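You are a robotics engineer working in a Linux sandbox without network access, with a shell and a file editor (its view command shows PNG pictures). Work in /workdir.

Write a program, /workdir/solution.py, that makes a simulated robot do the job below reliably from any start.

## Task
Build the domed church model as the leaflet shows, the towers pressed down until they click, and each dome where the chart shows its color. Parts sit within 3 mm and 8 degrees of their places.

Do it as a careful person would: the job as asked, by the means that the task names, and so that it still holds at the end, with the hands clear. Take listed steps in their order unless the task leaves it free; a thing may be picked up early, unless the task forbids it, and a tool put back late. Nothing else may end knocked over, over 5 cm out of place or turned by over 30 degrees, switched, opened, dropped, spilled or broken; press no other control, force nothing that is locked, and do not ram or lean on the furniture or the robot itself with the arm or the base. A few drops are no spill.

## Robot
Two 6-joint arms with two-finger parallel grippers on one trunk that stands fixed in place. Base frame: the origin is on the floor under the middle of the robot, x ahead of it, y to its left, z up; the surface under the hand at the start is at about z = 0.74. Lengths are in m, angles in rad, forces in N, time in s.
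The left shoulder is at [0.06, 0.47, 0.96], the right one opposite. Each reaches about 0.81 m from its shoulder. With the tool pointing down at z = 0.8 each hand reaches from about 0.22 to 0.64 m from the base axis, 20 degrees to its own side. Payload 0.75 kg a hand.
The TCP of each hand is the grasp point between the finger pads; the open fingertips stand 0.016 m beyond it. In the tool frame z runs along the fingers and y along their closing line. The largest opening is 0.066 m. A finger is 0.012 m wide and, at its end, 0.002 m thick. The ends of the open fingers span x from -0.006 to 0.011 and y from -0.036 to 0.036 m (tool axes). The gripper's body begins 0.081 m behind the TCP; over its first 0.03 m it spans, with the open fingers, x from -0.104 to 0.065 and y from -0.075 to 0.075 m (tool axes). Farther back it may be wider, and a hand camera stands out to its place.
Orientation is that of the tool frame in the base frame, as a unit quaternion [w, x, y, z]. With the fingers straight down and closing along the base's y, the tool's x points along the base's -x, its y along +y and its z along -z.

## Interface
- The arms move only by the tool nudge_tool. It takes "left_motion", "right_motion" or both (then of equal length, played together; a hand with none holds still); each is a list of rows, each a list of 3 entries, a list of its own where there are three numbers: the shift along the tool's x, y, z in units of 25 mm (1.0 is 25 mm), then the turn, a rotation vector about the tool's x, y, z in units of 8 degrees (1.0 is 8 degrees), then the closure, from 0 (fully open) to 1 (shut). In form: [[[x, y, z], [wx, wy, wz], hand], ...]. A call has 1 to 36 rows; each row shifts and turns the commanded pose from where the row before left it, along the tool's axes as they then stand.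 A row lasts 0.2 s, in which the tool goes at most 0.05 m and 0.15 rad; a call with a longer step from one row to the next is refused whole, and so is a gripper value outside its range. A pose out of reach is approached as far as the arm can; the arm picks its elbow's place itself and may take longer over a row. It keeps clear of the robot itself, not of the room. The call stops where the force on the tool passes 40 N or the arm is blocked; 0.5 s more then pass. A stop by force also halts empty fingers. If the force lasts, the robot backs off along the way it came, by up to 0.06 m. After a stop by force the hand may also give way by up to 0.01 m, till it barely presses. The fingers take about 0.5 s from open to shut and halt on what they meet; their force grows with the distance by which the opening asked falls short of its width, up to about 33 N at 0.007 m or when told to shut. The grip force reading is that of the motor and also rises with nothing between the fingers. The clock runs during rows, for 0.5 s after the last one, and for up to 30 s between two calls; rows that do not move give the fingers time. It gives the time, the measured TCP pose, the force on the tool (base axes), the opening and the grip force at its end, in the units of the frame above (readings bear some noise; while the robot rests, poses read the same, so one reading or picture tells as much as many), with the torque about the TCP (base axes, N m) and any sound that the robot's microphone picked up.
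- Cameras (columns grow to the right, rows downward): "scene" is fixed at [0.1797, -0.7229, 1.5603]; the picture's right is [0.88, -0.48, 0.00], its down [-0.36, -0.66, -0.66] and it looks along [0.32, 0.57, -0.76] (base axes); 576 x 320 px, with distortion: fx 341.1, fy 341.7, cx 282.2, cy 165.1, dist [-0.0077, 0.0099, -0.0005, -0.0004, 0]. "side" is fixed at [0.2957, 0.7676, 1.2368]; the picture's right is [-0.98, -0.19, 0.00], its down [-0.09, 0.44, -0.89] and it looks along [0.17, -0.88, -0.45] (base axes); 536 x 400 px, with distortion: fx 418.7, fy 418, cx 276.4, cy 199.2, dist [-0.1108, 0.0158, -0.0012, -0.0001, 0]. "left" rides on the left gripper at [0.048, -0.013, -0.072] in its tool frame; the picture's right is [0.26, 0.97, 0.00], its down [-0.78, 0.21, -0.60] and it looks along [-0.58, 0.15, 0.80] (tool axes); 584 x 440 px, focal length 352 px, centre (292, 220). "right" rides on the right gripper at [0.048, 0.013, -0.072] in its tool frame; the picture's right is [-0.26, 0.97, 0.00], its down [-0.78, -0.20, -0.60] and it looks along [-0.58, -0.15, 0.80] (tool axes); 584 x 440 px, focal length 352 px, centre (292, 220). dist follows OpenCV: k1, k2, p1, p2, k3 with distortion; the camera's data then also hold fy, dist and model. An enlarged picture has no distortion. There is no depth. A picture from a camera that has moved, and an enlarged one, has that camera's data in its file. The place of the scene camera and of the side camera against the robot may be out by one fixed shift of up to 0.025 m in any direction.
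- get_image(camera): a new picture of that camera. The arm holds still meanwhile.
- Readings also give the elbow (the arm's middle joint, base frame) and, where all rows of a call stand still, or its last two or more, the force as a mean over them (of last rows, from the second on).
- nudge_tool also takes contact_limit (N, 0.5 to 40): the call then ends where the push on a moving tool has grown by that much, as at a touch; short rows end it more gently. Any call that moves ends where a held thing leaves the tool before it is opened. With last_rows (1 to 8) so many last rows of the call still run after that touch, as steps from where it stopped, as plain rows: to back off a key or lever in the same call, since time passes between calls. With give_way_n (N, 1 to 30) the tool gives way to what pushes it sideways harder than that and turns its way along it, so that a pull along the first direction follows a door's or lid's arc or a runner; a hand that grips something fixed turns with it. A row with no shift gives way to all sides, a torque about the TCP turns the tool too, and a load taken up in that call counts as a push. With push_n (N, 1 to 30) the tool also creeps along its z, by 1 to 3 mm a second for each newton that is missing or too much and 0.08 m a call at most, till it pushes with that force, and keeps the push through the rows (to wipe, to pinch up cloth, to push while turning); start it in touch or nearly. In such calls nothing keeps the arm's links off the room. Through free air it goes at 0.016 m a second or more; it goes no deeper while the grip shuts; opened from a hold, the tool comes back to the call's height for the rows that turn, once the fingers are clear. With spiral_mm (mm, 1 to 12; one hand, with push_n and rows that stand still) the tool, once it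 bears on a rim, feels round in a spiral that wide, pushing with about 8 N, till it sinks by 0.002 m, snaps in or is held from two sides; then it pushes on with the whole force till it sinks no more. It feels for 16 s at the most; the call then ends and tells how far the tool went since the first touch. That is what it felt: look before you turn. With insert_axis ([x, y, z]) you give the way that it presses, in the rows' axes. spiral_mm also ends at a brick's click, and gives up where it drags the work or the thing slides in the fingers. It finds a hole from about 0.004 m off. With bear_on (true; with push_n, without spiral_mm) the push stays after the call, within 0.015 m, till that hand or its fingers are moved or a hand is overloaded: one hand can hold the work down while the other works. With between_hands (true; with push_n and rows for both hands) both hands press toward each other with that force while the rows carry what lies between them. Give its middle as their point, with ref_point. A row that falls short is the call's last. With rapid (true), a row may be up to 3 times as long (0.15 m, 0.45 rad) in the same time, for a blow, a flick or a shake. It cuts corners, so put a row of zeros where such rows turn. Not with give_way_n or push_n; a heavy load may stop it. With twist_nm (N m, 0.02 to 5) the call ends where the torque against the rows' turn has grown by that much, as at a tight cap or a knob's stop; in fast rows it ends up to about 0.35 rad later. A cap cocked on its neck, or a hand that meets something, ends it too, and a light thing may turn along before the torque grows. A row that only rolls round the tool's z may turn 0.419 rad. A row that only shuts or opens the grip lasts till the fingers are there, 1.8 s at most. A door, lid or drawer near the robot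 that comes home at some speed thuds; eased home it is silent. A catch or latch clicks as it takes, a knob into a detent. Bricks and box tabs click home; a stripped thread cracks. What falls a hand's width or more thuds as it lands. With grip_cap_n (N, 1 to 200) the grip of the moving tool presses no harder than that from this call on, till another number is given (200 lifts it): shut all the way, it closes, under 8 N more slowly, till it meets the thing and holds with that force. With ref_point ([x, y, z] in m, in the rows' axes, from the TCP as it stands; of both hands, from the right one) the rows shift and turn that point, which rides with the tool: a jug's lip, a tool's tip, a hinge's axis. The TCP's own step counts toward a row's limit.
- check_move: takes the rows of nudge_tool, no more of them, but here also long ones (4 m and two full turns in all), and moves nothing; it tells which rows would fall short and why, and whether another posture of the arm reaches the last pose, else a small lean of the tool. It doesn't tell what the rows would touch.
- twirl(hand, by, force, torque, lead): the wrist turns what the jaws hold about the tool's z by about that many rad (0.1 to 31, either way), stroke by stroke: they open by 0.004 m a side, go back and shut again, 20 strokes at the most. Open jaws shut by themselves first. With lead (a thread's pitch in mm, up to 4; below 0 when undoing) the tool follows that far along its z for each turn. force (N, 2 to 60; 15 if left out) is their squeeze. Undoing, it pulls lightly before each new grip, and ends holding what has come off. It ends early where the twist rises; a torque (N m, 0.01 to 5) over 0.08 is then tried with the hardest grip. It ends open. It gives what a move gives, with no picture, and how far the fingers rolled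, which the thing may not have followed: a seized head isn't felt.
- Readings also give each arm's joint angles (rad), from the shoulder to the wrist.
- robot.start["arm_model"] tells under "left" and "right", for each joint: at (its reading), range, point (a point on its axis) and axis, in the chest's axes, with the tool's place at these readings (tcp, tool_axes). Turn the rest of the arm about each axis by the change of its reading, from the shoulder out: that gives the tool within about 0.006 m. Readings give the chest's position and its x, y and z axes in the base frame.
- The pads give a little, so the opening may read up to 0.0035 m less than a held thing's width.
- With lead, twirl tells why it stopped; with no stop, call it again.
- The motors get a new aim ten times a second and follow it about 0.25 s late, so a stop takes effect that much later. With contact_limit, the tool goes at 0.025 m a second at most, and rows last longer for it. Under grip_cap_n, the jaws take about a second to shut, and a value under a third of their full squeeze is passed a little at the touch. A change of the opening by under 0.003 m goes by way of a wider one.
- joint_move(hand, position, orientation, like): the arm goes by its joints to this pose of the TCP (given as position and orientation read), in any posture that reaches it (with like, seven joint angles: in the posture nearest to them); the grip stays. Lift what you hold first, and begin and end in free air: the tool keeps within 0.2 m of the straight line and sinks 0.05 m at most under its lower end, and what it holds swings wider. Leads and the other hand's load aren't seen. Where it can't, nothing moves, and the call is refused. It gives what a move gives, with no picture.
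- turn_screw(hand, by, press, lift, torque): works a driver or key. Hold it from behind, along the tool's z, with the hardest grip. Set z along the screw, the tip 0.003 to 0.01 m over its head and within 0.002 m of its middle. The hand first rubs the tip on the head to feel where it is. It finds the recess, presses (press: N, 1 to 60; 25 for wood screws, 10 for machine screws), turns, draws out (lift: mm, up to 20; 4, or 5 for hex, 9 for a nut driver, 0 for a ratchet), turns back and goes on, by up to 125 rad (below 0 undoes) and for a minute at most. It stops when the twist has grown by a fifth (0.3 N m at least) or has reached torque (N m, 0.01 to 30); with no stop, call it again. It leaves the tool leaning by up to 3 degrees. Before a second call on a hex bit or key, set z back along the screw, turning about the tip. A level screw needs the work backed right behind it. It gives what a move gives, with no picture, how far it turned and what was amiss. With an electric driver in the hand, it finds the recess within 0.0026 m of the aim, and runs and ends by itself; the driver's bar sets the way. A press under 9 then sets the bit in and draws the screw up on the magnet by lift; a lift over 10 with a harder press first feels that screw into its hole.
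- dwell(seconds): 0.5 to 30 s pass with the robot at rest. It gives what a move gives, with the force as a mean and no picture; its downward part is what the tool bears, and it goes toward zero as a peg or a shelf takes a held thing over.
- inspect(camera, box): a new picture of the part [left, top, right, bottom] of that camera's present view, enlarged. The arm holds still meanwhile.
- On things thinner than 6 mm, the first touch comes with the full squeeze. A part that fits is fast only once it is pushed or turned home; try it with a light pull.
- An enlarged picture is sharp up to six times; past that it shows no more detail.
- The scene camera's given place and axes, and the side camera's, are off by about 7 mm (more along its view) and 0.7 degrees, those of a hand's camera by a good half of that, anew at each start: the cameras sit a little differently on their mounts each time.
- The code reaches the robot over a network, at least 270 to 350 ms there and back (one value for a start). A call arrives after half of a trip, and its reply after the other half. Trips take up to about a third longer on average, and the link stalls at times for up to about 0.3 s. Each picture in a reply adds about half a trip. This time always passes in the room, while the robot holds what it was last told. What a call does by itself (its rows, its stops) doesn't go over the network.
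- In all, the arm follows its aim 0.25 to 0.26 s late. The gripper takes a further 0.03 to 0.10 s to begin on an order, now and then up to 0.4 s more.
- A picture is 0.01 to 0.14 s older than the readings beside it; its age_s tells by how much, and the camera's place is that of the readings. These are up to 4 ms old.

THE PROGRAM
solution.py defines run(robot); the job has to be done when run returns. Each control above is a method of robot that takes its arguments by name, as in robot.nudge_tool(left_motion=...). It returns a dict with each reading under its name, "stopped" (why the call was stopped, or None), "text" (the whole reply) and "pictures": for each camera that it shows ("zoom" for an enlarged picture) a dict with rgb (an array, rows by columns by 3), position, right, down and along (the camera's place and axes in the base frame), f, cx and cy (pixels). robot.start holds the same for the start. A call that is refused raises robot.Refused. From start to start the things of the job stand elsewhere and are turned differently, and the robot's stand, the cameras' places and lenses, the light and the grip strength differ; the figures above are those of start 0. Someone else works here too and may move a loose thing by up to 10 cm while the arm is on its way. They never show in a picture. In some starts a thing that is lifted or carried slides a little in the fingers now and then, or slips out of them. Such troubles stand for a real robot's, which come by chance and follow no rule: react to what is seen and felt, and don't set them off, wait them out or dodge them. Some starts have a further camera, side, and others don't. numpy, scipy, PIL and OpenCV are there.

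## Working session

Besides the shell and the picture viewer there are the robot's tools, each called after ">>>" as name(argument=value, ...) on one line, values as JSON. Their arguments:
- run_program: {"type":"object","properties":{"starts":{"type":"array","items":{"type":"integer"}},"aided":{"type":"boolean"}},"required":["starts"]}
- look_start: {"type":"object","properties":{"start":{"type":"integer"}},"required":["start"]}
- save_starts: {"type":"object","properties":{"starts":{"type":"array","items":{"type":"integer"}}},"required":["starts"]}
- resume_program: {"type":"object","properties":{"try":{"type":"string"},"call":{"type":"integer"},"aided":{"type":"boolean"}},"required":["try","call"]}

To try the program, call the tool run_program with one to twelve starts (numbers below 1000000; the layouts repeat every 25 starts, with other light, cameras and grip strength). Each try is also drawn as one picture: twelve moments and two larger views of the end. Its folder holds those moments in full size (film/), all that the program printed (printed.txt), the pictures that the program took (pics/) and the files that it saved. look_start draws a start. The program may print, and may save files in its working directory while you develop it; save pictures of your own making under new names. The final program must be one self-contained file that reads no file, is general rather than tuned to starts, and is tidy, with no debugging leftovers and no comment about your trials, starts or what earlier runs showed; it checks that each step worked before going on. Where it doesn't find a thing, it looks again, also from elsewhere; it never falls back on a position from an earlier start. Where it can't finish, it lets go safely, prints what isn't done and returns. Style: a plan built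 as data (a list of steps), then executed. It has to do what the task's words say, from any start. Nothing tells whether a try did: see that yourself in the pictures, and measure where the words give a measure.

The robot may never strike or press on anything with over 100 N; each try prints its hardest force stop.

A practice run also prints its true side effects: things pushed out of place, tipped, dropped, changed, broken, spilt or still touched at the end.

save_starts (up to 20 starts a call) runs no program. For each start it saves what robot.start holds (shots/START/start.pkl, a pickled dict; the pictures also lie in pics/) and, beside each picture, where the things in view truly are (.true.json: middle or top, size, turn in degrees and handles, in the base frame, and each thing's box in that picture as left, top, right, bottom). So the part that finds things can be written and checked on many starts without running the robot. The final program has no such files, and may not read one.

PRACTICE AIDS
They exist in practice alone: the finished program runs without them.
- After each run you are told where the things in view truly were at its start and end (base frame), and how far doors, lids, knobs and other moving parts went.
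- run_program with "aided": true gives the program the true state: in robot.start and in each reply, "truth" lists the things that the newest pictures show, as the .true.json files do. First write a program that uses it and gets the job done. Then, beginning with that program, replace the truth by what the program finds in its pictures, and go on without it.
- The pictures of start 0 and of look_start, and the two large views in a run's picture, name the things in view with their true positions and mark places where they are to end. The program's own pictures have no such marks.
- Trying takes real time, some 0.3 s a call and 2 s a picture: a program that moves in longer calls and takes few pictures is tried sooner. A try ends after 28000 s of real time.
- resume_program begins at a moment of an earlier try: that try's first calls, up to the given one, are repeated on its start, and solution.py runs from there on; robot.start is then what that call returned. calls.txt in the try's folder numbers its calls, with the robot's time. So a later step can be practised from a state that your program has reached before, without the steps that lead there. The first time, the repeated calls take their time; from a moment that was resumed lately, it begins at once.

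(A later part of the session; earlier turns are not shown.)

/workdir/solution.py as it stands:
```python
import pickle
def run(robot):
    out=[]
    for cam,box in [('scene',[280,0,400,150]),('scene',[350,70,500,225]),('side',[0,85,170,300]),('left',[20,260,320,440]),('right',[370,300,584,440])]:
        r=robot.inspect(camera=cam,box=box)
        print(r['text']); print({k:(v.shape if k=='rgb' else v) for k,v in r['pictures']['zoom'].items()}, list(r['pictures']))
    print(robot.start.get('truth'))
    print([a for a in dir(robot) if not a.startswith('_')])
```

View /workdir/pics/m.png

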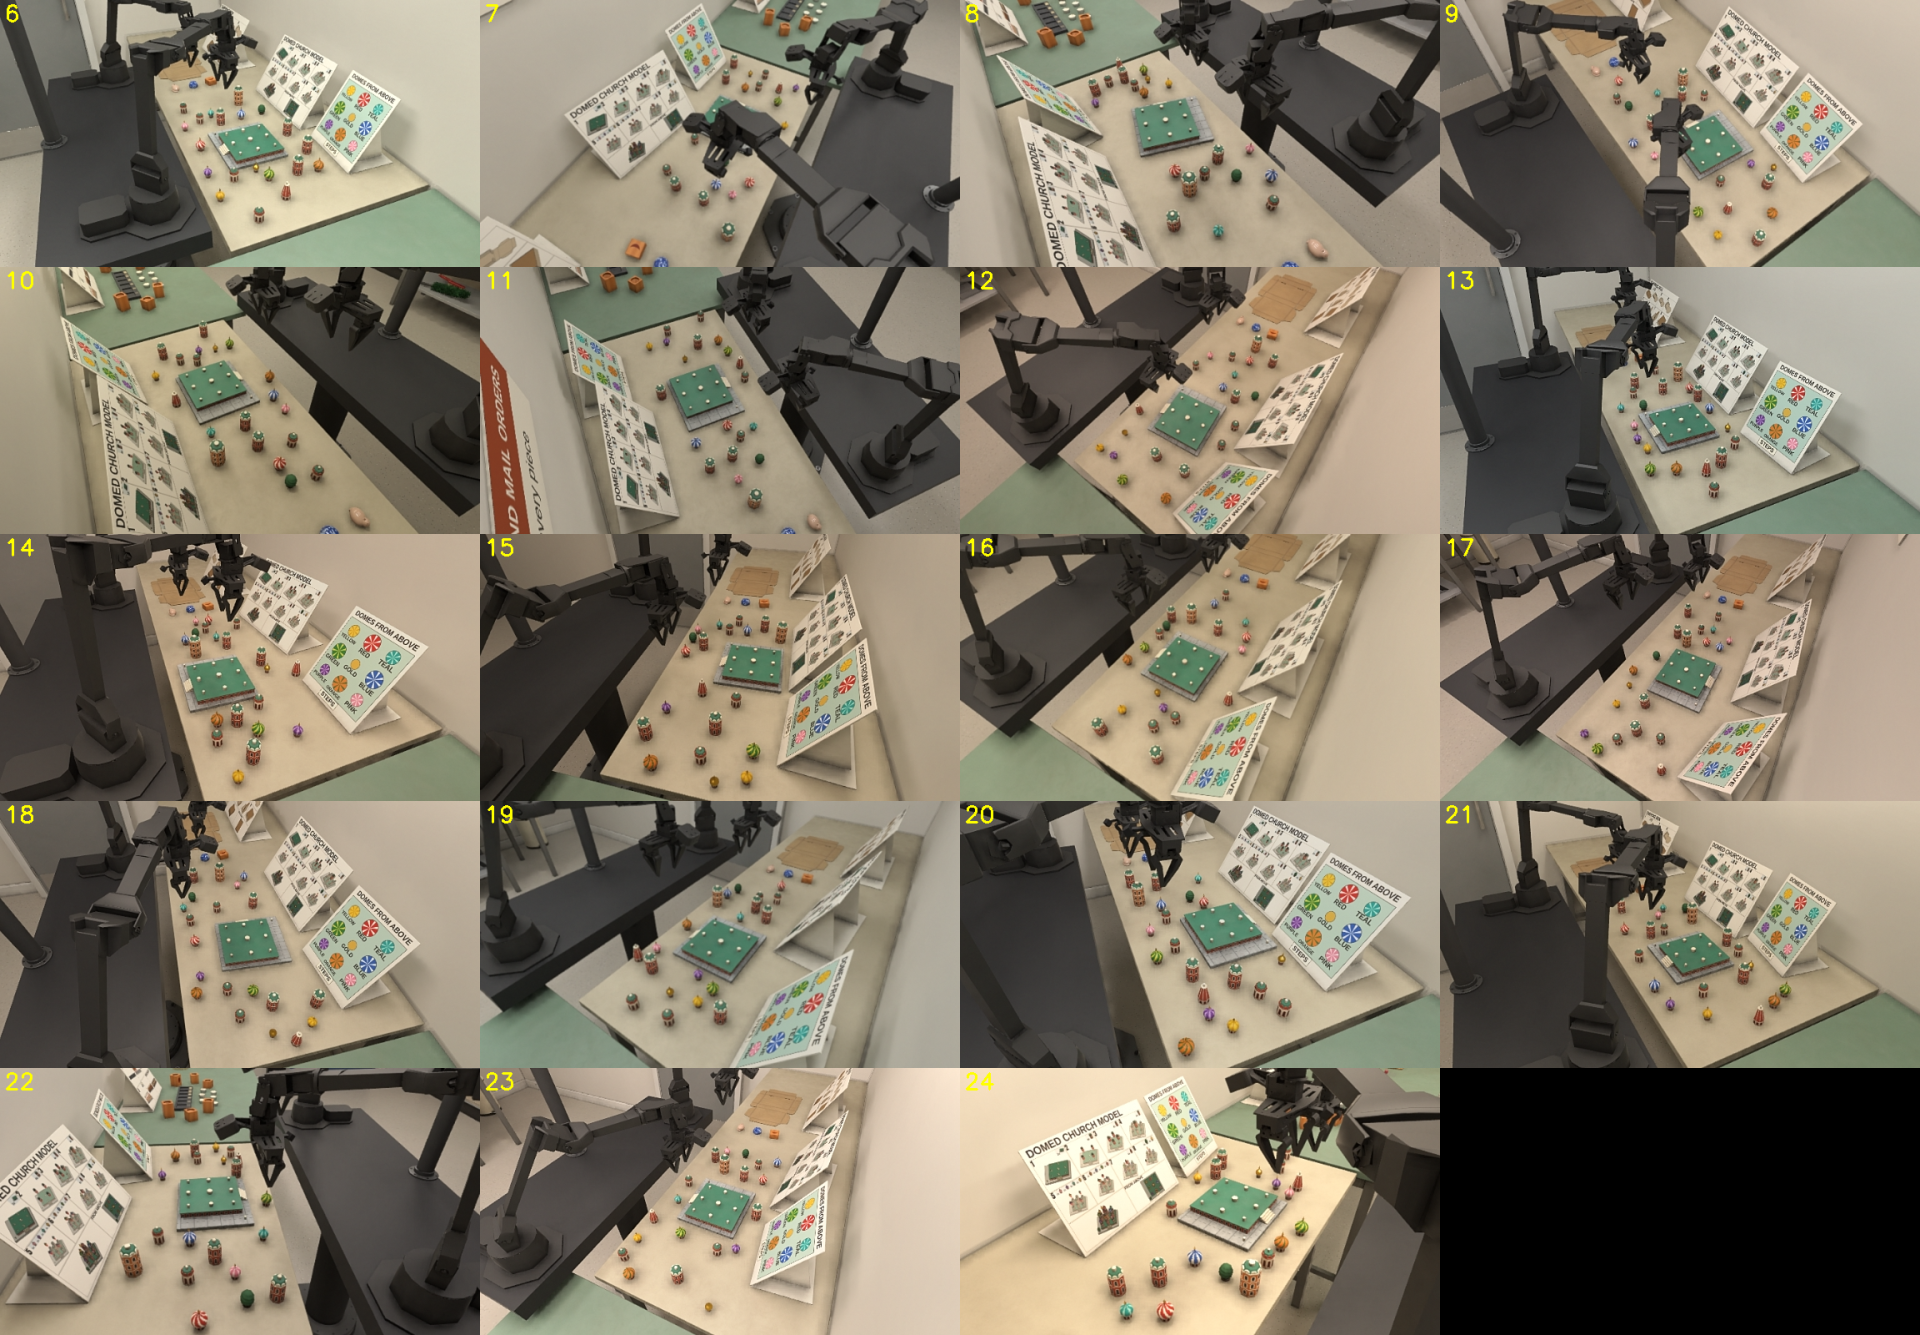

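>>> run_program(starts=[0], aided=true)

```text
start 0: the program ran to its end; ended at 3 s after 5 calls; force stops 0; side effects: none; picture: runs/003_start0/film.png
truly, at the start (base frame, m): church model base middle [0.461, -0.094, 0.763], turned -90.0 degrees; small dome middle [0.286, -0.046, 0.766], turned 122.0 degrees; small dome middle [0.639, 0.203, 0.766], turned 116.0 degrees; small dome middle [0.554, -0.365, 0.766], turned 155.0 degrees; small dome middle [0.295, -0.129, 0.766], turned 76.0 degrees; large dome middle [0.438, 0.321, 0.77], turned 10.0 degrees; large dome middle [0.645, -0.097, 0.77], turned 43.0 degrees; large dome middle [0.292, 0.085, 0.77], turned 83.0 degrees; large dome middle [0.429, -0.267, 0.77], turned 4.0 degrees; tent spire middle [0.331, -0.312, 0.773], turned -91.0 degrees; top dome middle [0.639, -0.266, 0.763], turned -56.0 degrees; model tree middle [0.37, 0.168, 0.762], turned 149.0 degrees; short tower middle [0.454, 0.15, 0.767], turned 17.0 degrees; short tower middle [0.27, -0.225, 0.767], turned 158.0 degrees; short tower middle [0.31, 0.008, 0.767], turned -88.0 degrees; short tower middle [0.509, -0.27, 0.767], turned 141.0 degrees
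truly, at the end (base frame, m): church model base middle [0.461, -0.094, 0.763], turned -90.0 degrees; small dome middle [0.286, -0.046, 0.766], turned 122.0 degrees; small dome middle [0.639, 0.203, 0.766], turned 116.0 degrees; small dome middle [0.554, -0.365, 0.766], turned 155.0 degrees; small dome middle [0.295, -0.129, 0.766], turned 76.0 degrees; large dome middle [0.438, 0.321, 0.77], turned 10.0 degrees; large dome middle [0.645, -0.097, 0.77], turned 43.0 degrees; large dome middle [0.292, 0.085, 0.77], turned 83.0 degrees; large dome middle [0.429, -0.267, 0.77], turned 4.0 degrees; tent spire middle [0.331, -0.312, 0.773], turned -91.0 degrees; top dome middle [0.639, -0.266, 0.763], turned -56.0 degrees; model tree middle [0.37, 0.168, 0.762], turned 149.0 degrees; short tower middle [0.454, 0.15, 0.767], turned 17.0 degrees; short tower middle [0.27, -0.225, 0.767], turned 158.0 degrees; short tower middle [0.31, 0.008, 0.767], turned -88.0 degrees; short tower middle [0.509, -0.27, 0.767], turned 141.0 degrees
': array([ 0.25  ,  0.9682, -0.0122]), 'down': array([ 0.7799, -0.1939,  0.5951]), 'along': array([ 0.5738, -0.1583, -0.8036]), 'f': 959.7, 'cx': -212.9, 'cy': -160.4, 'age_s': 0.019, 'rgb': (440, 584, 3)} ['zoom']
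[{'name': 'church model base', 'centre': [0.461, -0.094, 0.763], 'size': [0.255, 0.233, 0.046], 'yaw': -90.0, 'tilt': 0, 'foot_top_z': [0.74, 0.786]}, {'name': 'small dome', 'centre': [0.286, -0.046, 0.766], 'size': [0.029, 0.029, 0.052], 'yaw': 122.0, 'tilt': 0, 'foot_top_z': [0.74, 0.792]}, {'name': 'small dome', 'centre': [0.639, 0.203, 0.766], 'size': [0.029, 0.029, 0.052], 'yaw': 116.0, 'tilt': 0, 'foot_top_z': [0.74, 0.792]}, {'name': 'small dome', 'centre': [0.554, -0.365, 0.766], 'size': [0.029, 0.029, 0.052], 'yaw': 155.0, 'tilt': 0, 'foot_top_z': [0.74, 0.792]}, {'name': 'small dome', 'centre': [0.295, -0.129, 0.766], 'size': [0.029, 0.029, 0.052], 'yaw': 76.0, 'tilt': 0, 'foot_top_z': [0.74, 0.792]}, {'name': 'large dome', 'centre': [0.438, 0.321, 0.77], 'size': [0.036, 0.036, 0.06], 'yaw': 10.0, 'tilt': 0, 'foot_top_z': [0.74, 0.8]}, {'name': 'large dome', 'centre': [0.645, -0.097, 0.77], 'size': [0.036, 0.036, 0.06], 'yaw': 43.0, 'tilt': 0, 'foot_top_z': [0.74, 0.8]}, {'name': 'large dome', 'centre': [0.292, 0.085, 0.77], 'size': [0.036, 0.036, 0.06], 'yaw': 83.0, 'tilt': 0, 'foot_top_z': [0.74, 0.8]}, {'name': 'large dome', 'centre': [0.429, -0.267, 0.77], 'size': [0.036, 0.036, 0.06], 'yaw': 4.0, 'tilt': 0, 'foot_top_z': [0.74, 0.8]}, {'name': 'tent spire', 'centre': [0.331, -0.312, 0.773], 'size': [0.031, 0.031, 0.067], 'yaw': -91.0, 'tilt': 0, 'foot_top_z': [0.74, 0.807]}, {'name': 'top dome', 'centre': [0.639, -0.266, 0.763], 'size': [0.023, 0.023, 0.046], 'yaw': -56.0, 'tilt': 0, 'foot_top_z': [0.74, 0.786]}, {'name': 'model tree', 'centre': [0.37, 0.168, 0.762], 'size': [0.032, 0.032, 0.044], 'yaw': 149.0, 'tilt': 0, 'foot_top_z': [0.74, 0.784]}, {'name': 'short tower', 'centre': [0.454, 0.15, 0.767], 'size': [0.031, 0.031, 0.055], 'yaw': 17.0, 'tilt':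 0, 'foot_top_z': [0.74, 0.795]}, {'name': 'short tower', 'centre': [0.27, -0.225, 0.767], 'size': [0.031, 0.031, 0.055], 'yaw': 158.0, 'tilt': 0, 'foot_top_z': [0.74, 0.795]}, {'name': 'short tower', 'centre': [0.31, 0.008, 0.767], 'size': [0.031, 0.031, 0.055], 'yaw': -88.0, 'tilt': 0, 'foot_top_z': [0.74, 0.795]}, {'name': 'short tower', 'centre': [0.509, -0.27, 0.767], 'size': [0.031, 0.031, 0.055], 'yaw': 141.0, 'tilt': 0, 'foot_top_z': [0.74, 0.795]}]
['Refused', 'start']
```

```bash
cd /workdir; ls -R runs/003_start0; cat runs/003_start0/calls.txt; head -c 2500 runs/003_start0/printed.txt
```

```text
runs/003_start0:
calls.txt
film
film.png
pics
printed.txt
solution.py

runs/003_start0/film:
00_0s.png
01_0s.png
02_0s.png
03_0s.png
04_0s.png
05_0s.png
06_3s.png
07_3s.png
08_3s.png
09_3s.png
10_3s.png
11_3s.png

runs/003_start0/pics:
000_left.json
000_left.png
000_right.json
000_right.png
000_scene.json
000_scene.png
000_side.json
000_side.png
001_zoom.json
001_zoom.png
002_zoom.json
002_zoom.png
003_zoom.json
003_zoom.png
004_zoom.json
004_zoom.png
005_zoom.json
005_zoom.png
1 0.2 s inspect
2 0.7 s inspect
3 1.2 s inspect
4 1.7 s inspect
5 2.3 s inspect
2.14 times; it has an f, cx and cy of its own
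{'position': array([ 0.1797, -0.7229,  1.5603]), 'right': array([ 0.877 , -0.4805,  0.    ]), 'down': array([-0.3629, -0.6623, -0.6555]), 'along': array([ 0.315 ,  0.5749, -0.7552]), 'f': 728.6, 'cx': 164.3, 'cy': 352.1, 'age_s': 0.025, 'rgb': (320, 576, 3)} ['zoom']
2.06 times; it has an f, cx and cy of its own
{'position': array([ 0.1797, -0.7229,  1.5603]), 'right': array([ 0.877 , -0.4805,  0.    ]), 'down': array([-0.3629, -0.6623, -0.6555]), 'along': array([ 0.315 ,  0.5749, -0.7552]), 'f': 704.1, 'cx': -7.5, 'cy': 196.1, 'age_s': 0.034, 'rgb': (320, 576, 3)} ['zoom']
1.73 times; it has an f, cx and cy of its own
{'position': array([0.2957, 0.7676, 1.2368]), 'right': array([-0.9821, -0.1884,  0.    ]), 'down': array([-0.0854,  0.4449, -0.8915]), 'along': array([ 0.168 , -0.8756, -0.453 ]), 'f': 725.0, 'cx': 523.6, 'cy': 209.6, 'age_s': 0.037, 'rgb': (396, 536, 3)} ['zoom']
1.95 times; it has an f, cx and cy of its own
{'position': array([0.2693, 0.1445, 1.1279]), 'right': array([-0.2549,  0.9669,  0.015 ]), 'down': array([0.7807, 0.1966, 0.5933]), 'along': array([ 0.5707,  0.1629, -0.8048]), 'f': 684.6, 'cx': 529.5, 'cy': 11.7, 'age_s': 0.048, 'rgb': (440, 584, 3)} ['zoom']
2.73 times; it has an f, cx and cy of its own
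{'position': array([ 0.214 , -0.1069,  1.1498]), 'right': array([ 0.25  ,  0.9682, -0.0122]), 'down': array([ 0.7799, -0.1939,  0.5951]), 'along': array([ 0.5738, -0.1583, -0.8036]), 'f': 959.7, 'cx': -212.9, 'cy': -160.4, 'age_s': 0.019, 'rgb': (440, 584, 3)} ['zoom']
[{'name': 'church model base', 'centre': [0.461, -0.094, 0.763], 'size': [0.255, 0.233, 0.046], 'yaw': -90.0, 'tilt': 0, 'foot_top_z': [0.74, 0.786]}, {'name': 'small dome', 'centre': [0.286, -0.046, 0.766], 'size': [0.029, 0.029, 0.052], 'yaw': 122.0, 'tilt': 0, 'foot_top_z': [0.74, 0.792]}, {'name': 'small dome', 'centre': [0.639, 0.203, 0.766], 'size': [0.029, 0.029, 0.052], 'yaw': 116.0, 'tilt': 0, 'foot_top_z': [0.74, 0.792]}, {'name': 'small dome', 'centre': [0.554, -0.365, 0.766], 'size': [0.029, 0.029, 0.052], 'yaw': 155.0, 'tilt': 0, 'foot_top_z': [0.74, 0.792]}, {'name': 'small dome', 'centre': [0.295, -0.129, 0.766], 'size': [0.029, 0.029, 0.052], 'yaw': 76.0, 'tilt': 0, 'foot_top_z': [0.74, 0.792]}, {'name': 'large dome', 'centre': [0.438, 0.321, 0.77], 'size': [0.036, 0.036, 0.06], 'yaw': 10.0, 'tilt': 0, 'foot_top_z': [0.74, 0.8]}, {'name': 'large dome', 'centre': [0.645, -0.097, 0.77], 'size': [0.036, 0.036, 0.
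```

```bash
cd /workdir; mkdir -p dev; cat > dev/base0.py <<'EOF'
import numpy as np, pickle, time, os, sys
from scipy.spatial.transform import Rotation as Rot
np.set_printoptions(precision=4, suppress=True, linewidth=200)
def quat_R(q): return Rot.from_quat([q[1],q[2],q[3],q[0]]).as_matrix()
def R_quat(R):
    q=Rot.from_matrix(R).as_quat(); return [float(q[3]),float(q[0]),float(q[1]),float(q[2])]
DOWN=np.diag([-1.,1,-1])
def Rz(a): return Rot.from_euler('z',a).as_matrix()
def Ry(a): return Rot.from_euler('y',a).as_matrix()
def Rx(a): return Rot.from_euler('x',a).as_matrix()
def rows_to(p0,R0,p1,R1,grip,step=0.04,turn=0.13,n=None):
    rv=Rot.from_matrix(R0.T@R1).as_rotvec()
    if n is None: n=max(1,int(np.ceil(max(np.linalg.norm(p1-p0)/step,np.linalg.norm(rv)/turn))))
    rows=[];R=R0
    for i in range(n):
        rows.append([(R.T@(p1-p0)/n/0.025).tolist(),(rv/n/np.radians(8)).tolist(),float(grip)])
        R=R@Rot.from_rotvec(rv/n).as_matrix()
    return rows
def pose(r,h): return np.array(r[h+'_position']),quat_R(r[h+'_orientation'])
EOF
cat dev/base0.py > solution.py; cat >> solution.py <<'EOF'
def run(robot):
    print(os.getcwd(), sys.path, os.listdir('.'))
    r=robot.start
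    p,R=pose(r,'left')
    p1=np.array([0.47,0.08,1.03]); R1=Rz(np.radians(-15))@Ry(np.radians(-22))@DOWN
    r=robot.nudge_tool(left_motion=rows_to(p,R,p1,R1,0))
    print(r['text']); print(list(r), list(r['pictures']))
    print(pose(r,'left')[0]-p1, Rot.from_matrix(pose(r,'left')[1]@R1.T).as_rotvec())
    r=robot.get_image(camera='left')
    print(r['text'])
    for box in [[60,60,524,410],[60,60,292,235],[292,60,524,235],[60,235,292,410],[292,235,524,410]]:
        robot.inspect(camera='left',box=box)
    for i in range(3):
        r=robot.nudge_tool(left_motion=[[[0,0,0],[0,0,0],0]])
        print(pose(r,'left')[0]-p1, Rot.from_matrix(pose(r,'left')[1]@R1.T).as_rotvec(), r['t'])
    for i in range(6):
        r=robot.nudge_tool(left_motion=[[[0,0.04,0],[0,0,0],0]])
        print(pose(r,'left')[0]-p1, Rot.from_matrix(pose(r,'left')[1]@R1.T).as_rotvec(), r['t'])
    for i in range(6):
        r=robot.nudge_tool(left_motion=[[[0,-0.04,0],[0,0,0],0]])
        print(pose(r,'left')[0]-p1, Rot.from_matrix(pose(r,'left')[1]@R1.T).as_rotvec(), r['t'])
EOF
```

```text
(no output)
```

>>> run_program(starts=[0])

```text
start 0: the program ran to its end; ended at 21 s after 22 calls; force stops 0; side effects: none; picture: runs/004_start0/film.png
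truly, at the start (base frame, m): church model base middle [0.461, -0.094, 0.763], turned -90.0 degrees; small dome middle [0.286, -0.046, 0.766], turned 122.0 degrees; small dome middle [0.639, 0.203, 0.766], turned 116.0 degrees; small dome middle [0.554, -0.365, 0.766], turned 155.0 degrees; small dome middle [0.295, -0.129, 0.766], turned 76.0 degrees; large dome middle [0.438, 0.321, 0.77], turned 10.0 degrees; large dome middle [0.645, -0.097, 0.77], turned 43.0 degrees; large dome middle [0.292, 0.085, 0.77], turned 83.0 degrees; large dome middle [0.429, -0.267, 0.77], turned 4.0 degrees; tent spire middle [0.331, -0.312, 0.773], turned -91.0 degrees; top dome middle [0.639, -0.266, 0.763], turned -56.0 degrees; model tree middle [0.37, 0.168, 0.762], turned 149.0 degrees; short tower middle [0.454, 0.15, 0.767], turned 17.0 degrees; short tower middle [0.27, -0.225, 0.767], turned 158.0 degrees; short tower middle [0.31, 0.008, 0.767], turned -88.0 degrees; short tower middle [0.509, -0.27, 0.767], turned 141.0 degrees
truly, at the end (base frame, m): church model base middle [0.461, -0.094, 0.763], turned -90.0 degrees; small dome middle [0.286, -0.046, 0.766], turned 122.0 degrees; small dome middle [0.639, 0.203, 0.766], turned 116.0 degrees; small dome middle [0.554, -0.365, 0.766], turned 155.0 degrees; small dome middle [0.295, -0.129, 0.766], turned 76.0 degrees; large dome middle [0.438, 0.321, 0.77], turned 10.0 degrees; large dome middle [0.645, -0.097, 0.77], turned 43.0 degrees; large dome middle [0.292, 0.085, 0.77], turned 83.0 degrees; large dome middle [0.429, -0.267, 0.77], turned 4.0 degrees; tent spire middle [0.331, -0.312, 0.773], turned -91.0 degrees; top dome middle [0.639, -0.266, 0.763], turned -56.0 degrees; model tree middle [0.37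, 0.168, 0.762], turned 149.0 degrees; short tower middle [0.454, 0.15, 0.767], turned 17.0 degrees; short tower middle [0.27, -0.225, 0.767], turned 158.0 degrees; short tower middle [0.31, 0.008, 0.767], turned -88.0 degrees; short tower middle [0.509, -0.27, 0.767], turned 141.0 degrees
t: 1.7
left_position: [0.4668, 0.0817, 1.0273]
left_orientation: [0.181, 0.127, 0.975, -0.023]
left_ft_force: [-2.3, 2.7, -1.8]
left_ft_torque: [0.03, 0.08, 0.04]
left_width: 0.0661
left_grip_force: 0.0
left_joint angles: [0.831, 0.525, 0.0, 0.965, -0.201, 1.346, 0.585]
left_elbow: [0.196, 0.3206, 1.1895]
right_position: [0.2621, -0.1217, 1.0761]
right_orientation: [-0.003, -0.002, 1.0, -0.006]
right_ft_force: [-0.3, -1.2, 0.2]
right_ft_torque: [0.01, 0.0, -0.01]
right_width: 0.0661
right_grip_force: 0.0
right_joint angles: [1.045, 0.162, 0.0, 1.311, 0.0, 1.684, 1.04]
right_elbow: [0.1139, -0.3762, 1.2477]
left joints allow a turn about the tool's z of: [3.491, -2.443]
chest position: [-0.0001, 0.0, 0.9599]
chest axes: [[1.0, 0.0, 0.0], [0.0, 1.0, 0.0], [0.0, 0.0, 1.0]]
['stopped', 'text', 't', 'left_position', 'left_orientation', 'left_ft_force', 'left_ft_torque', 'left_width', 'left_grip_force', 'left_joint angles', 'left_elbow', 'right_position', 'right_orientation', 'right_ft_force', 'right_ft_torque', 'right_width', 'right_grip_force', 'right_joint angles', 'right_elbow', "left joints allow a turn about the tool's z of", 'chest position', 'chest axes', 'pictures'] []
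[-0.0032  0.0017 -0.0027] [0.0055 0.0162 0.003 ]
taken
[-0.0017  0.0007 -0.0022] [0.003  0.0125 0.0027] 6.1
[-0.0016  0.0006 -0.0021] [0.003  0.0125 0.0027] 7.1
[-0.0015  0.0005 -0.002 ] [0.003  0.0125 0.0027] 8.2
[-0.0014  0.0004 -0.002 ] [0.0027 0.0102 0.0025] 9.3
[-0.0013  0.0004 -0.0019] [0.0031 0.0101 0.0005] 10.3
[-0.0006  0.001  -0.0021] [0.0031 0.0101 0.0005] 11.4
[-0.0002  0.0012 -0.0021] [0.0031 0.0101 0.0005] 12.5
[ 0.0008  0.002  -0.0023] [0.005  0.0099 0.0009] 13.5
[ 0.0022  0.0036 -0.0023] [0.005  0.0099 0.0009] 14.6
[ 0.0023  0.0038 -0.0024] [0.005  0.0099 0.0009] 15.6
[ 0.0023  0.0038 -0.0025] [0.005  0.0099 0.0009] 16.8
[ 0.0021  0.0037 -0.0026] [0.005  0.0099 0.0009] 17.9
[ 0.0009  0.0024 -0.0022] [ 0.0035  0.0101 -0.0014] 19.0
[ 0.0004  0.002  -0.0021] [ 0.0035  0.0101 -0.0014] 20.1
[0.0007 0.0013 0.0002] [ 0.001   0.0065 -0.0017] 21.2
```

```bash
cd /workdir; ls runs/004_start0/pics; python3 -c "
import cv2,glob,numpy as np
fs=sorted(glob.glob('runs/004_start0/pics/00[1-9]*.png'))
ims=[cv2.imread(f)[::-1,::-1] for f in fs]
print([i.shape for i in ims])
ims=[cv2.resize(i,(584,440)) for i in ims]
cv2.imwrite('pics/m.png',np.vstack([np.hstack([ims[0],ims[5],ims[4]]),np.hstack([ims[1],ims[3],ims[2]])]))
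"
```

```text
000_left.json
000_left.png
000_right.json
000_right.png
000_scene.json
000_scene.png
000_side.json
000_side.png
002_left.json
002_left.png
003_zoom.json
003_zoom.png
004_zoom.json
004_zoom.png
005_zoom.json
005_zoom.png
006_zoom.json
006_zoom.png
007_zoom.json
007_zoom.png
[(440, 584, 3), (440, 584, 3), (440, 584, 3), (440, 584, 3), (440, 584, 3), (440, 584, 3)]
```

View /workdir/pics/m.png

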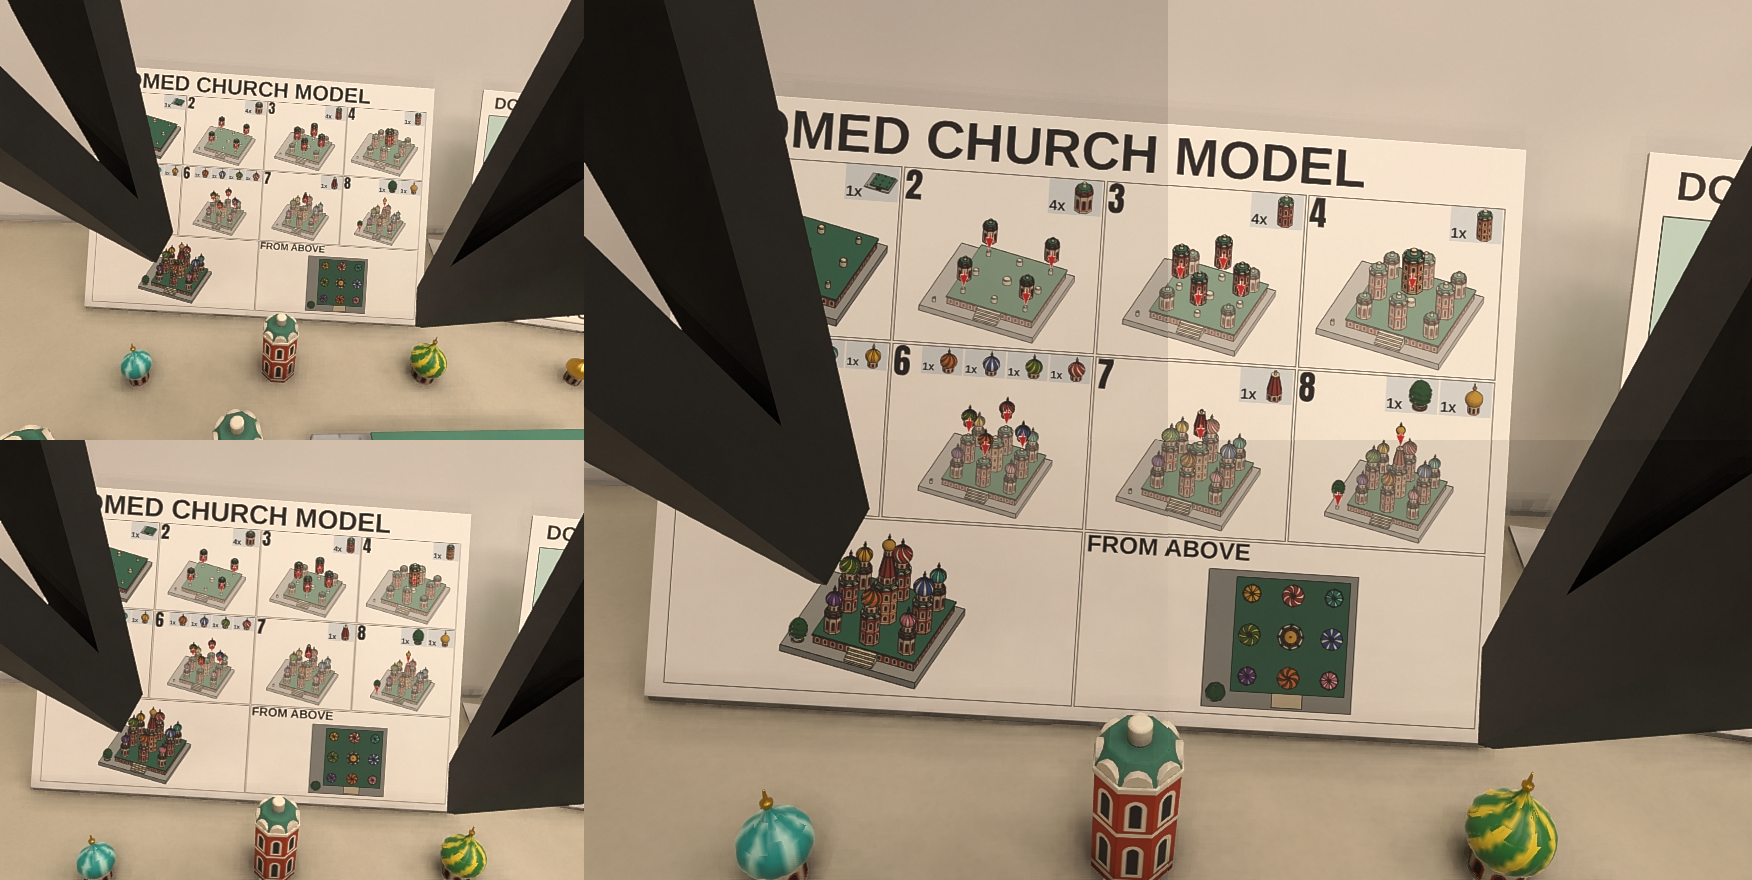

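```bash
cd /workdir; cat dev/base0.py > solution.py; cat >> solution.py <<'EOF'
def run(robot):
    r=robot.start
    p,R=pose(r,'left')
    p1=np.array([0.47,0.08,1.03]); R1=Rz(np.radians(-15))@Ry(np.radians(-22))@DOWN
    r=robot.nudge_tool(left_motion=rows_to(p,R,p1,R1,0))
    def z(cx,cy,w=100):
        robot.inspect(camera='left',box=[584-cx-w/2,440-cy-w*0.377,584-cx+w/2,440-cy+w*0.377])
    z(338,283,97); z(175,272,97); z(222,135,110); z(305,138,110); z(385,142,110); z(382,212,110)
    z(280,348,110); z(137,365,97); z(428,360,97)
    p2=np.array([0.47,0.16,1.03])
    r=robot.nudge_tool(left_motion=rows_to(p1,R1,p2,R1,0))
    robot.get_image(camera='left')
    z(240,150,200)
    p,R=pose(r,'right')
    p1=np.array([0.47,-0.25,1.03]); R1=Rz(np.radians(10))@Ry(np.radians(-22))@DOWN
    r=robot.nudge_tool(right_motion=rows_to(p,R,p1,R1,0))
    robot.get_image(camera='right')
EOF
```

```text
(no output)
```

>>> run_program(starts=[0], aided=true)

```text
start 0: the program ran to its end; ended at 12 s after 15 calls; force stops 0; side effects: none; picture: runs/005_start0/film.png
truly, at the start (base frame, m): church model base middle [0.461, -0.094, 0.763], turned -90.0 degrees; small dome middle [0.286, -0.046, 0.766], turned 122.0 degrees; small dome middle [0.639, 0.203, 0.766], turned 116.0 degrees; small dome middle [0.554, -0.365, 0.766], turned 155.0 degrees; small dome middle [0.295, -0.129, 0.766], turned 76.0 degrees; large dome middle [0.438, 0.321, 0.77], turned 10.0 degrees; large dome middle [0.645, -0.097, 0.77], turned 43.0 degrees; large dome middle [0.292, 0.085, 0.77], turned 83.0 degrees; large dome middle [0.429, -0.267, 0.77], turned 4.0 degrees; tent spire middle [0.331, -0.312, 0.773], turned -91.0 degrees; top dome middle [0.639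, -0.266, 0.763], turned -56.0 degrees; model tree middle [0.37, 0.168, 0.762], turned 149.0 degrees; short tower middle [0.454, 0.15, 0.767], turned 17.0 degrees; short tower middle [0.27, -0.225, 0.767], turned 158.0 degrees; short tower middle [0.31, 0.008, 0.767], turned -88.0 degrees; short tower middle [0.509, -0.27, 0.767], turned 141.0 degrees
truly, at the end (base frame, m): church model base middle [0.461, -0.094, 0.763], turned -90.0 degrees; small dome middle [0.286, -0.046, 0.766], turned 122.0 degrees; small dome middle [0.639, 0.203, 0.766], turned 116.0 degrees; small dome middle [0.554, -0.365, 0.766], turned 155.0 degrees; small dome middle [0.295, -0.129, 0.766], turned 76.0 degrees; large dome middle [0.438, 0.321, 0.77], turned 10.0 degrees; large dome middle [0.645, -0.097, 0.77], turned 43.0 degrees; large dome middle [0.292, 0.085, 0.77], turned 83.0 degrees; large dome middle [0.429, -0.267, 0.77], turned 4.0 degrees; tent spire middle [0.331, -0.312, 0.773], turned -91.0 degrees; top dome middle [0.639, -0.266, 0.763], turned -56.0 degrees; model tree middle [0.37, 0.168, 0.762], turned 149.0 degrees; short tower middle [0.454, 0.15, 0.767], turned 17.0 degrees; short tower middle [0.27, -0.225, 0.767], turned 158.0 degrees; short tower middle [0.31, 0.008, 0.767], turned -88.0 degrees; short tower middle [0.509, -0.27, 0.767], turned 141.0 degrees
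```

```bash
cd /workdir; cat > dev/mont.py <<'EOF'
import cv2,glob,numpy as np,sys
def mont(fs,out='pics/m.png',cols=3,w=584,flip=False,label=True):
    ims=[]
    for f in fs:
        im=cv2.imread(f) if isinstance(f,str) else f
        if flip: im=im[::-1,::-1]
        im=cv2.resize(im,(w,int(w*440/584)),interpolation=cv2.INTER_AREA).copy()
        if label and isinstance(f,str): cv2.putText(im,f.split('/')[-1][:-4],(3,14),0,0.5,(0,255,255),1)
        ims.append(im)
    while len(ims)%cols: ims.append(ims[0]*0)
    cv2.imwrite(out,np.vstack([np.hstack(ims[i:i+cols]) for i in range(0,len(ims),cols)]))
if __name__=='__main__':
    import argparse
    a=argparse.ArgumentParser(); a.add_argument('fs',nargs='+'); a.add_argument('-c',type=int,default=3); a.add_argument('-w',type=int,default=584); a.add_argument('-f',action='store_true'); a.add_argument('-o',default='pics/m.png')
    a=a.parse_args(); mont(a.fs,a.o,a.c,a.w,a.f)
EOF
python3 dev/mont.py -f $(ls runs/005_start0/pics/*.png | grep -v 000_)
```

```text
(no output)
```

View /workdir/pics/m.png

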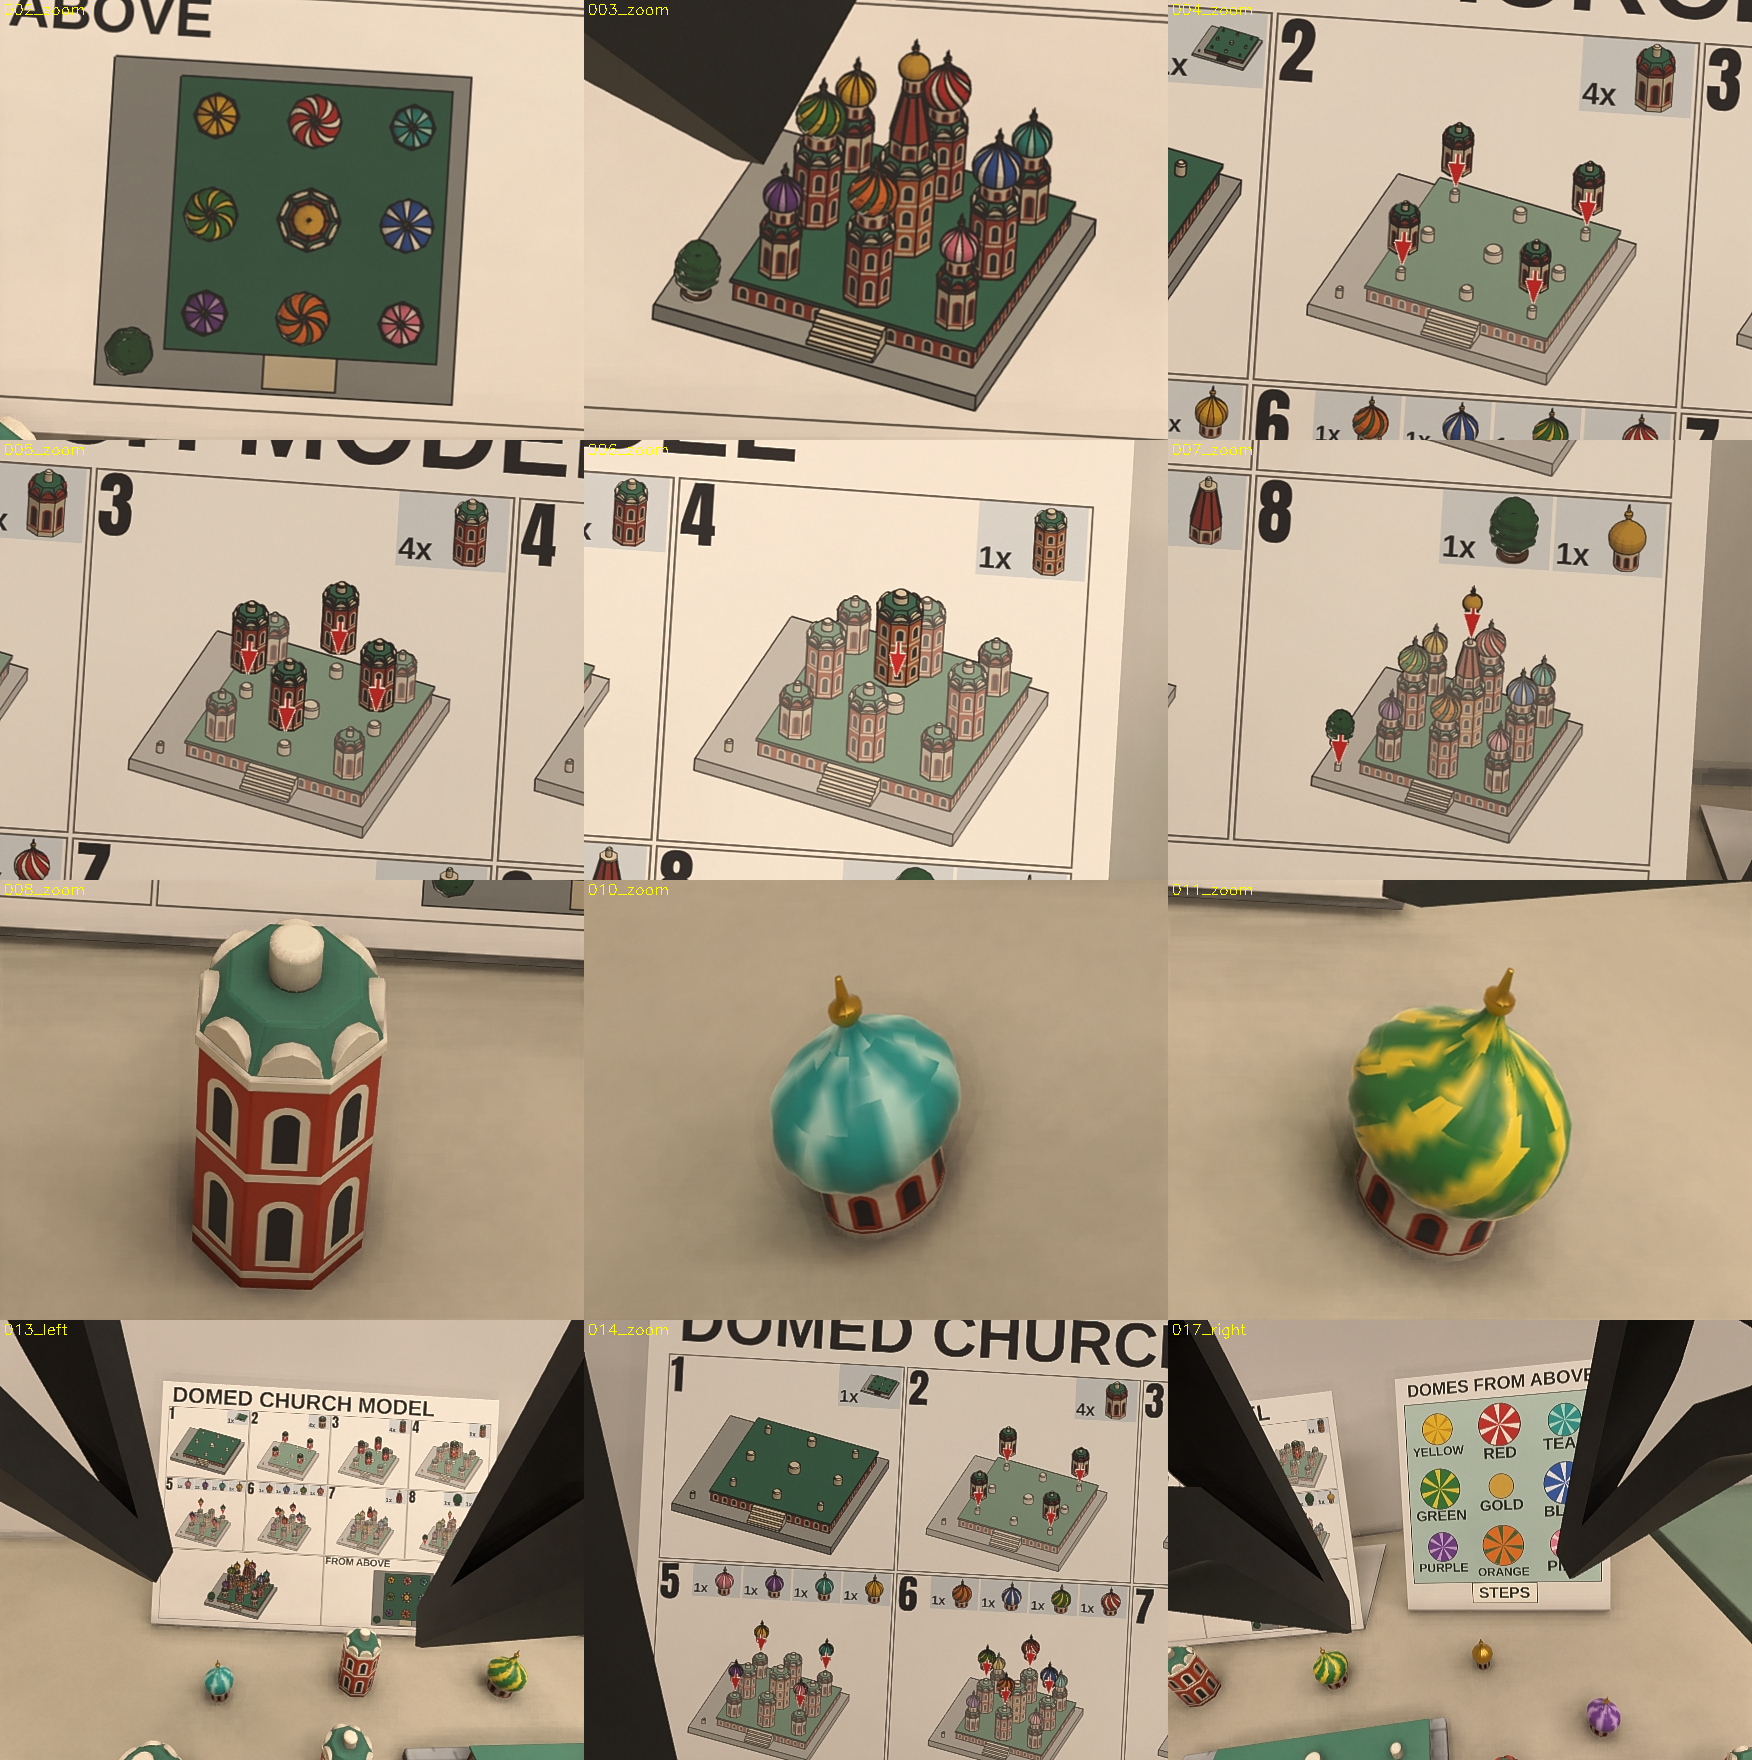

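>>> look_start(start=15)

```text
t: 0.0
left_position: [0.4151, 0.3445, 0.994]
left_orientation: [-0.008, 0.001, 1.0, 0.002]
left_ft_force: [-0.2, 0.4, 0.3]
left_ft_torque: [-0.01, 0.03, 0.01]
left_width: 0.0659
left_grip_force: 0.0
left_joint angles: [0.339, 0.087, 0.0, 1.684, 0.002, 1.386, 0.337]
left_elbow: [0.1396, 0.4413, 1.2532]
right_position: [0.3515, -0.02, 0.9583]
right_orientation: [-0.005, -0.002, 1.0, -0.008]
right_ft_force: [0.0, 0.1, 0.1]
right_ft_torque: [-0.01, -0.02, 0.01]
right_width: 0.0662
right_grip_force: 0.1
right_joint angles: [0.997, 0.707, 0.0, 0.836, 0.0, 1.618, 0.991]
right_elbow: [0.1921, -0.2722, 1.1499]
chest position: [-0.0001, 0.0002, 0.9602]
chest axes: [[1.0, 0.0, 0.0], [0.0, 1.0, 0.0], [0.0, 0.0, 1.0]]
pictures: runs/006_start15/pics/000_scene.png, runs/006_start15/pics/000_right.png, runs/006_start15/pics/000_left.png, runs/006_start15/pics/000_side.png
```

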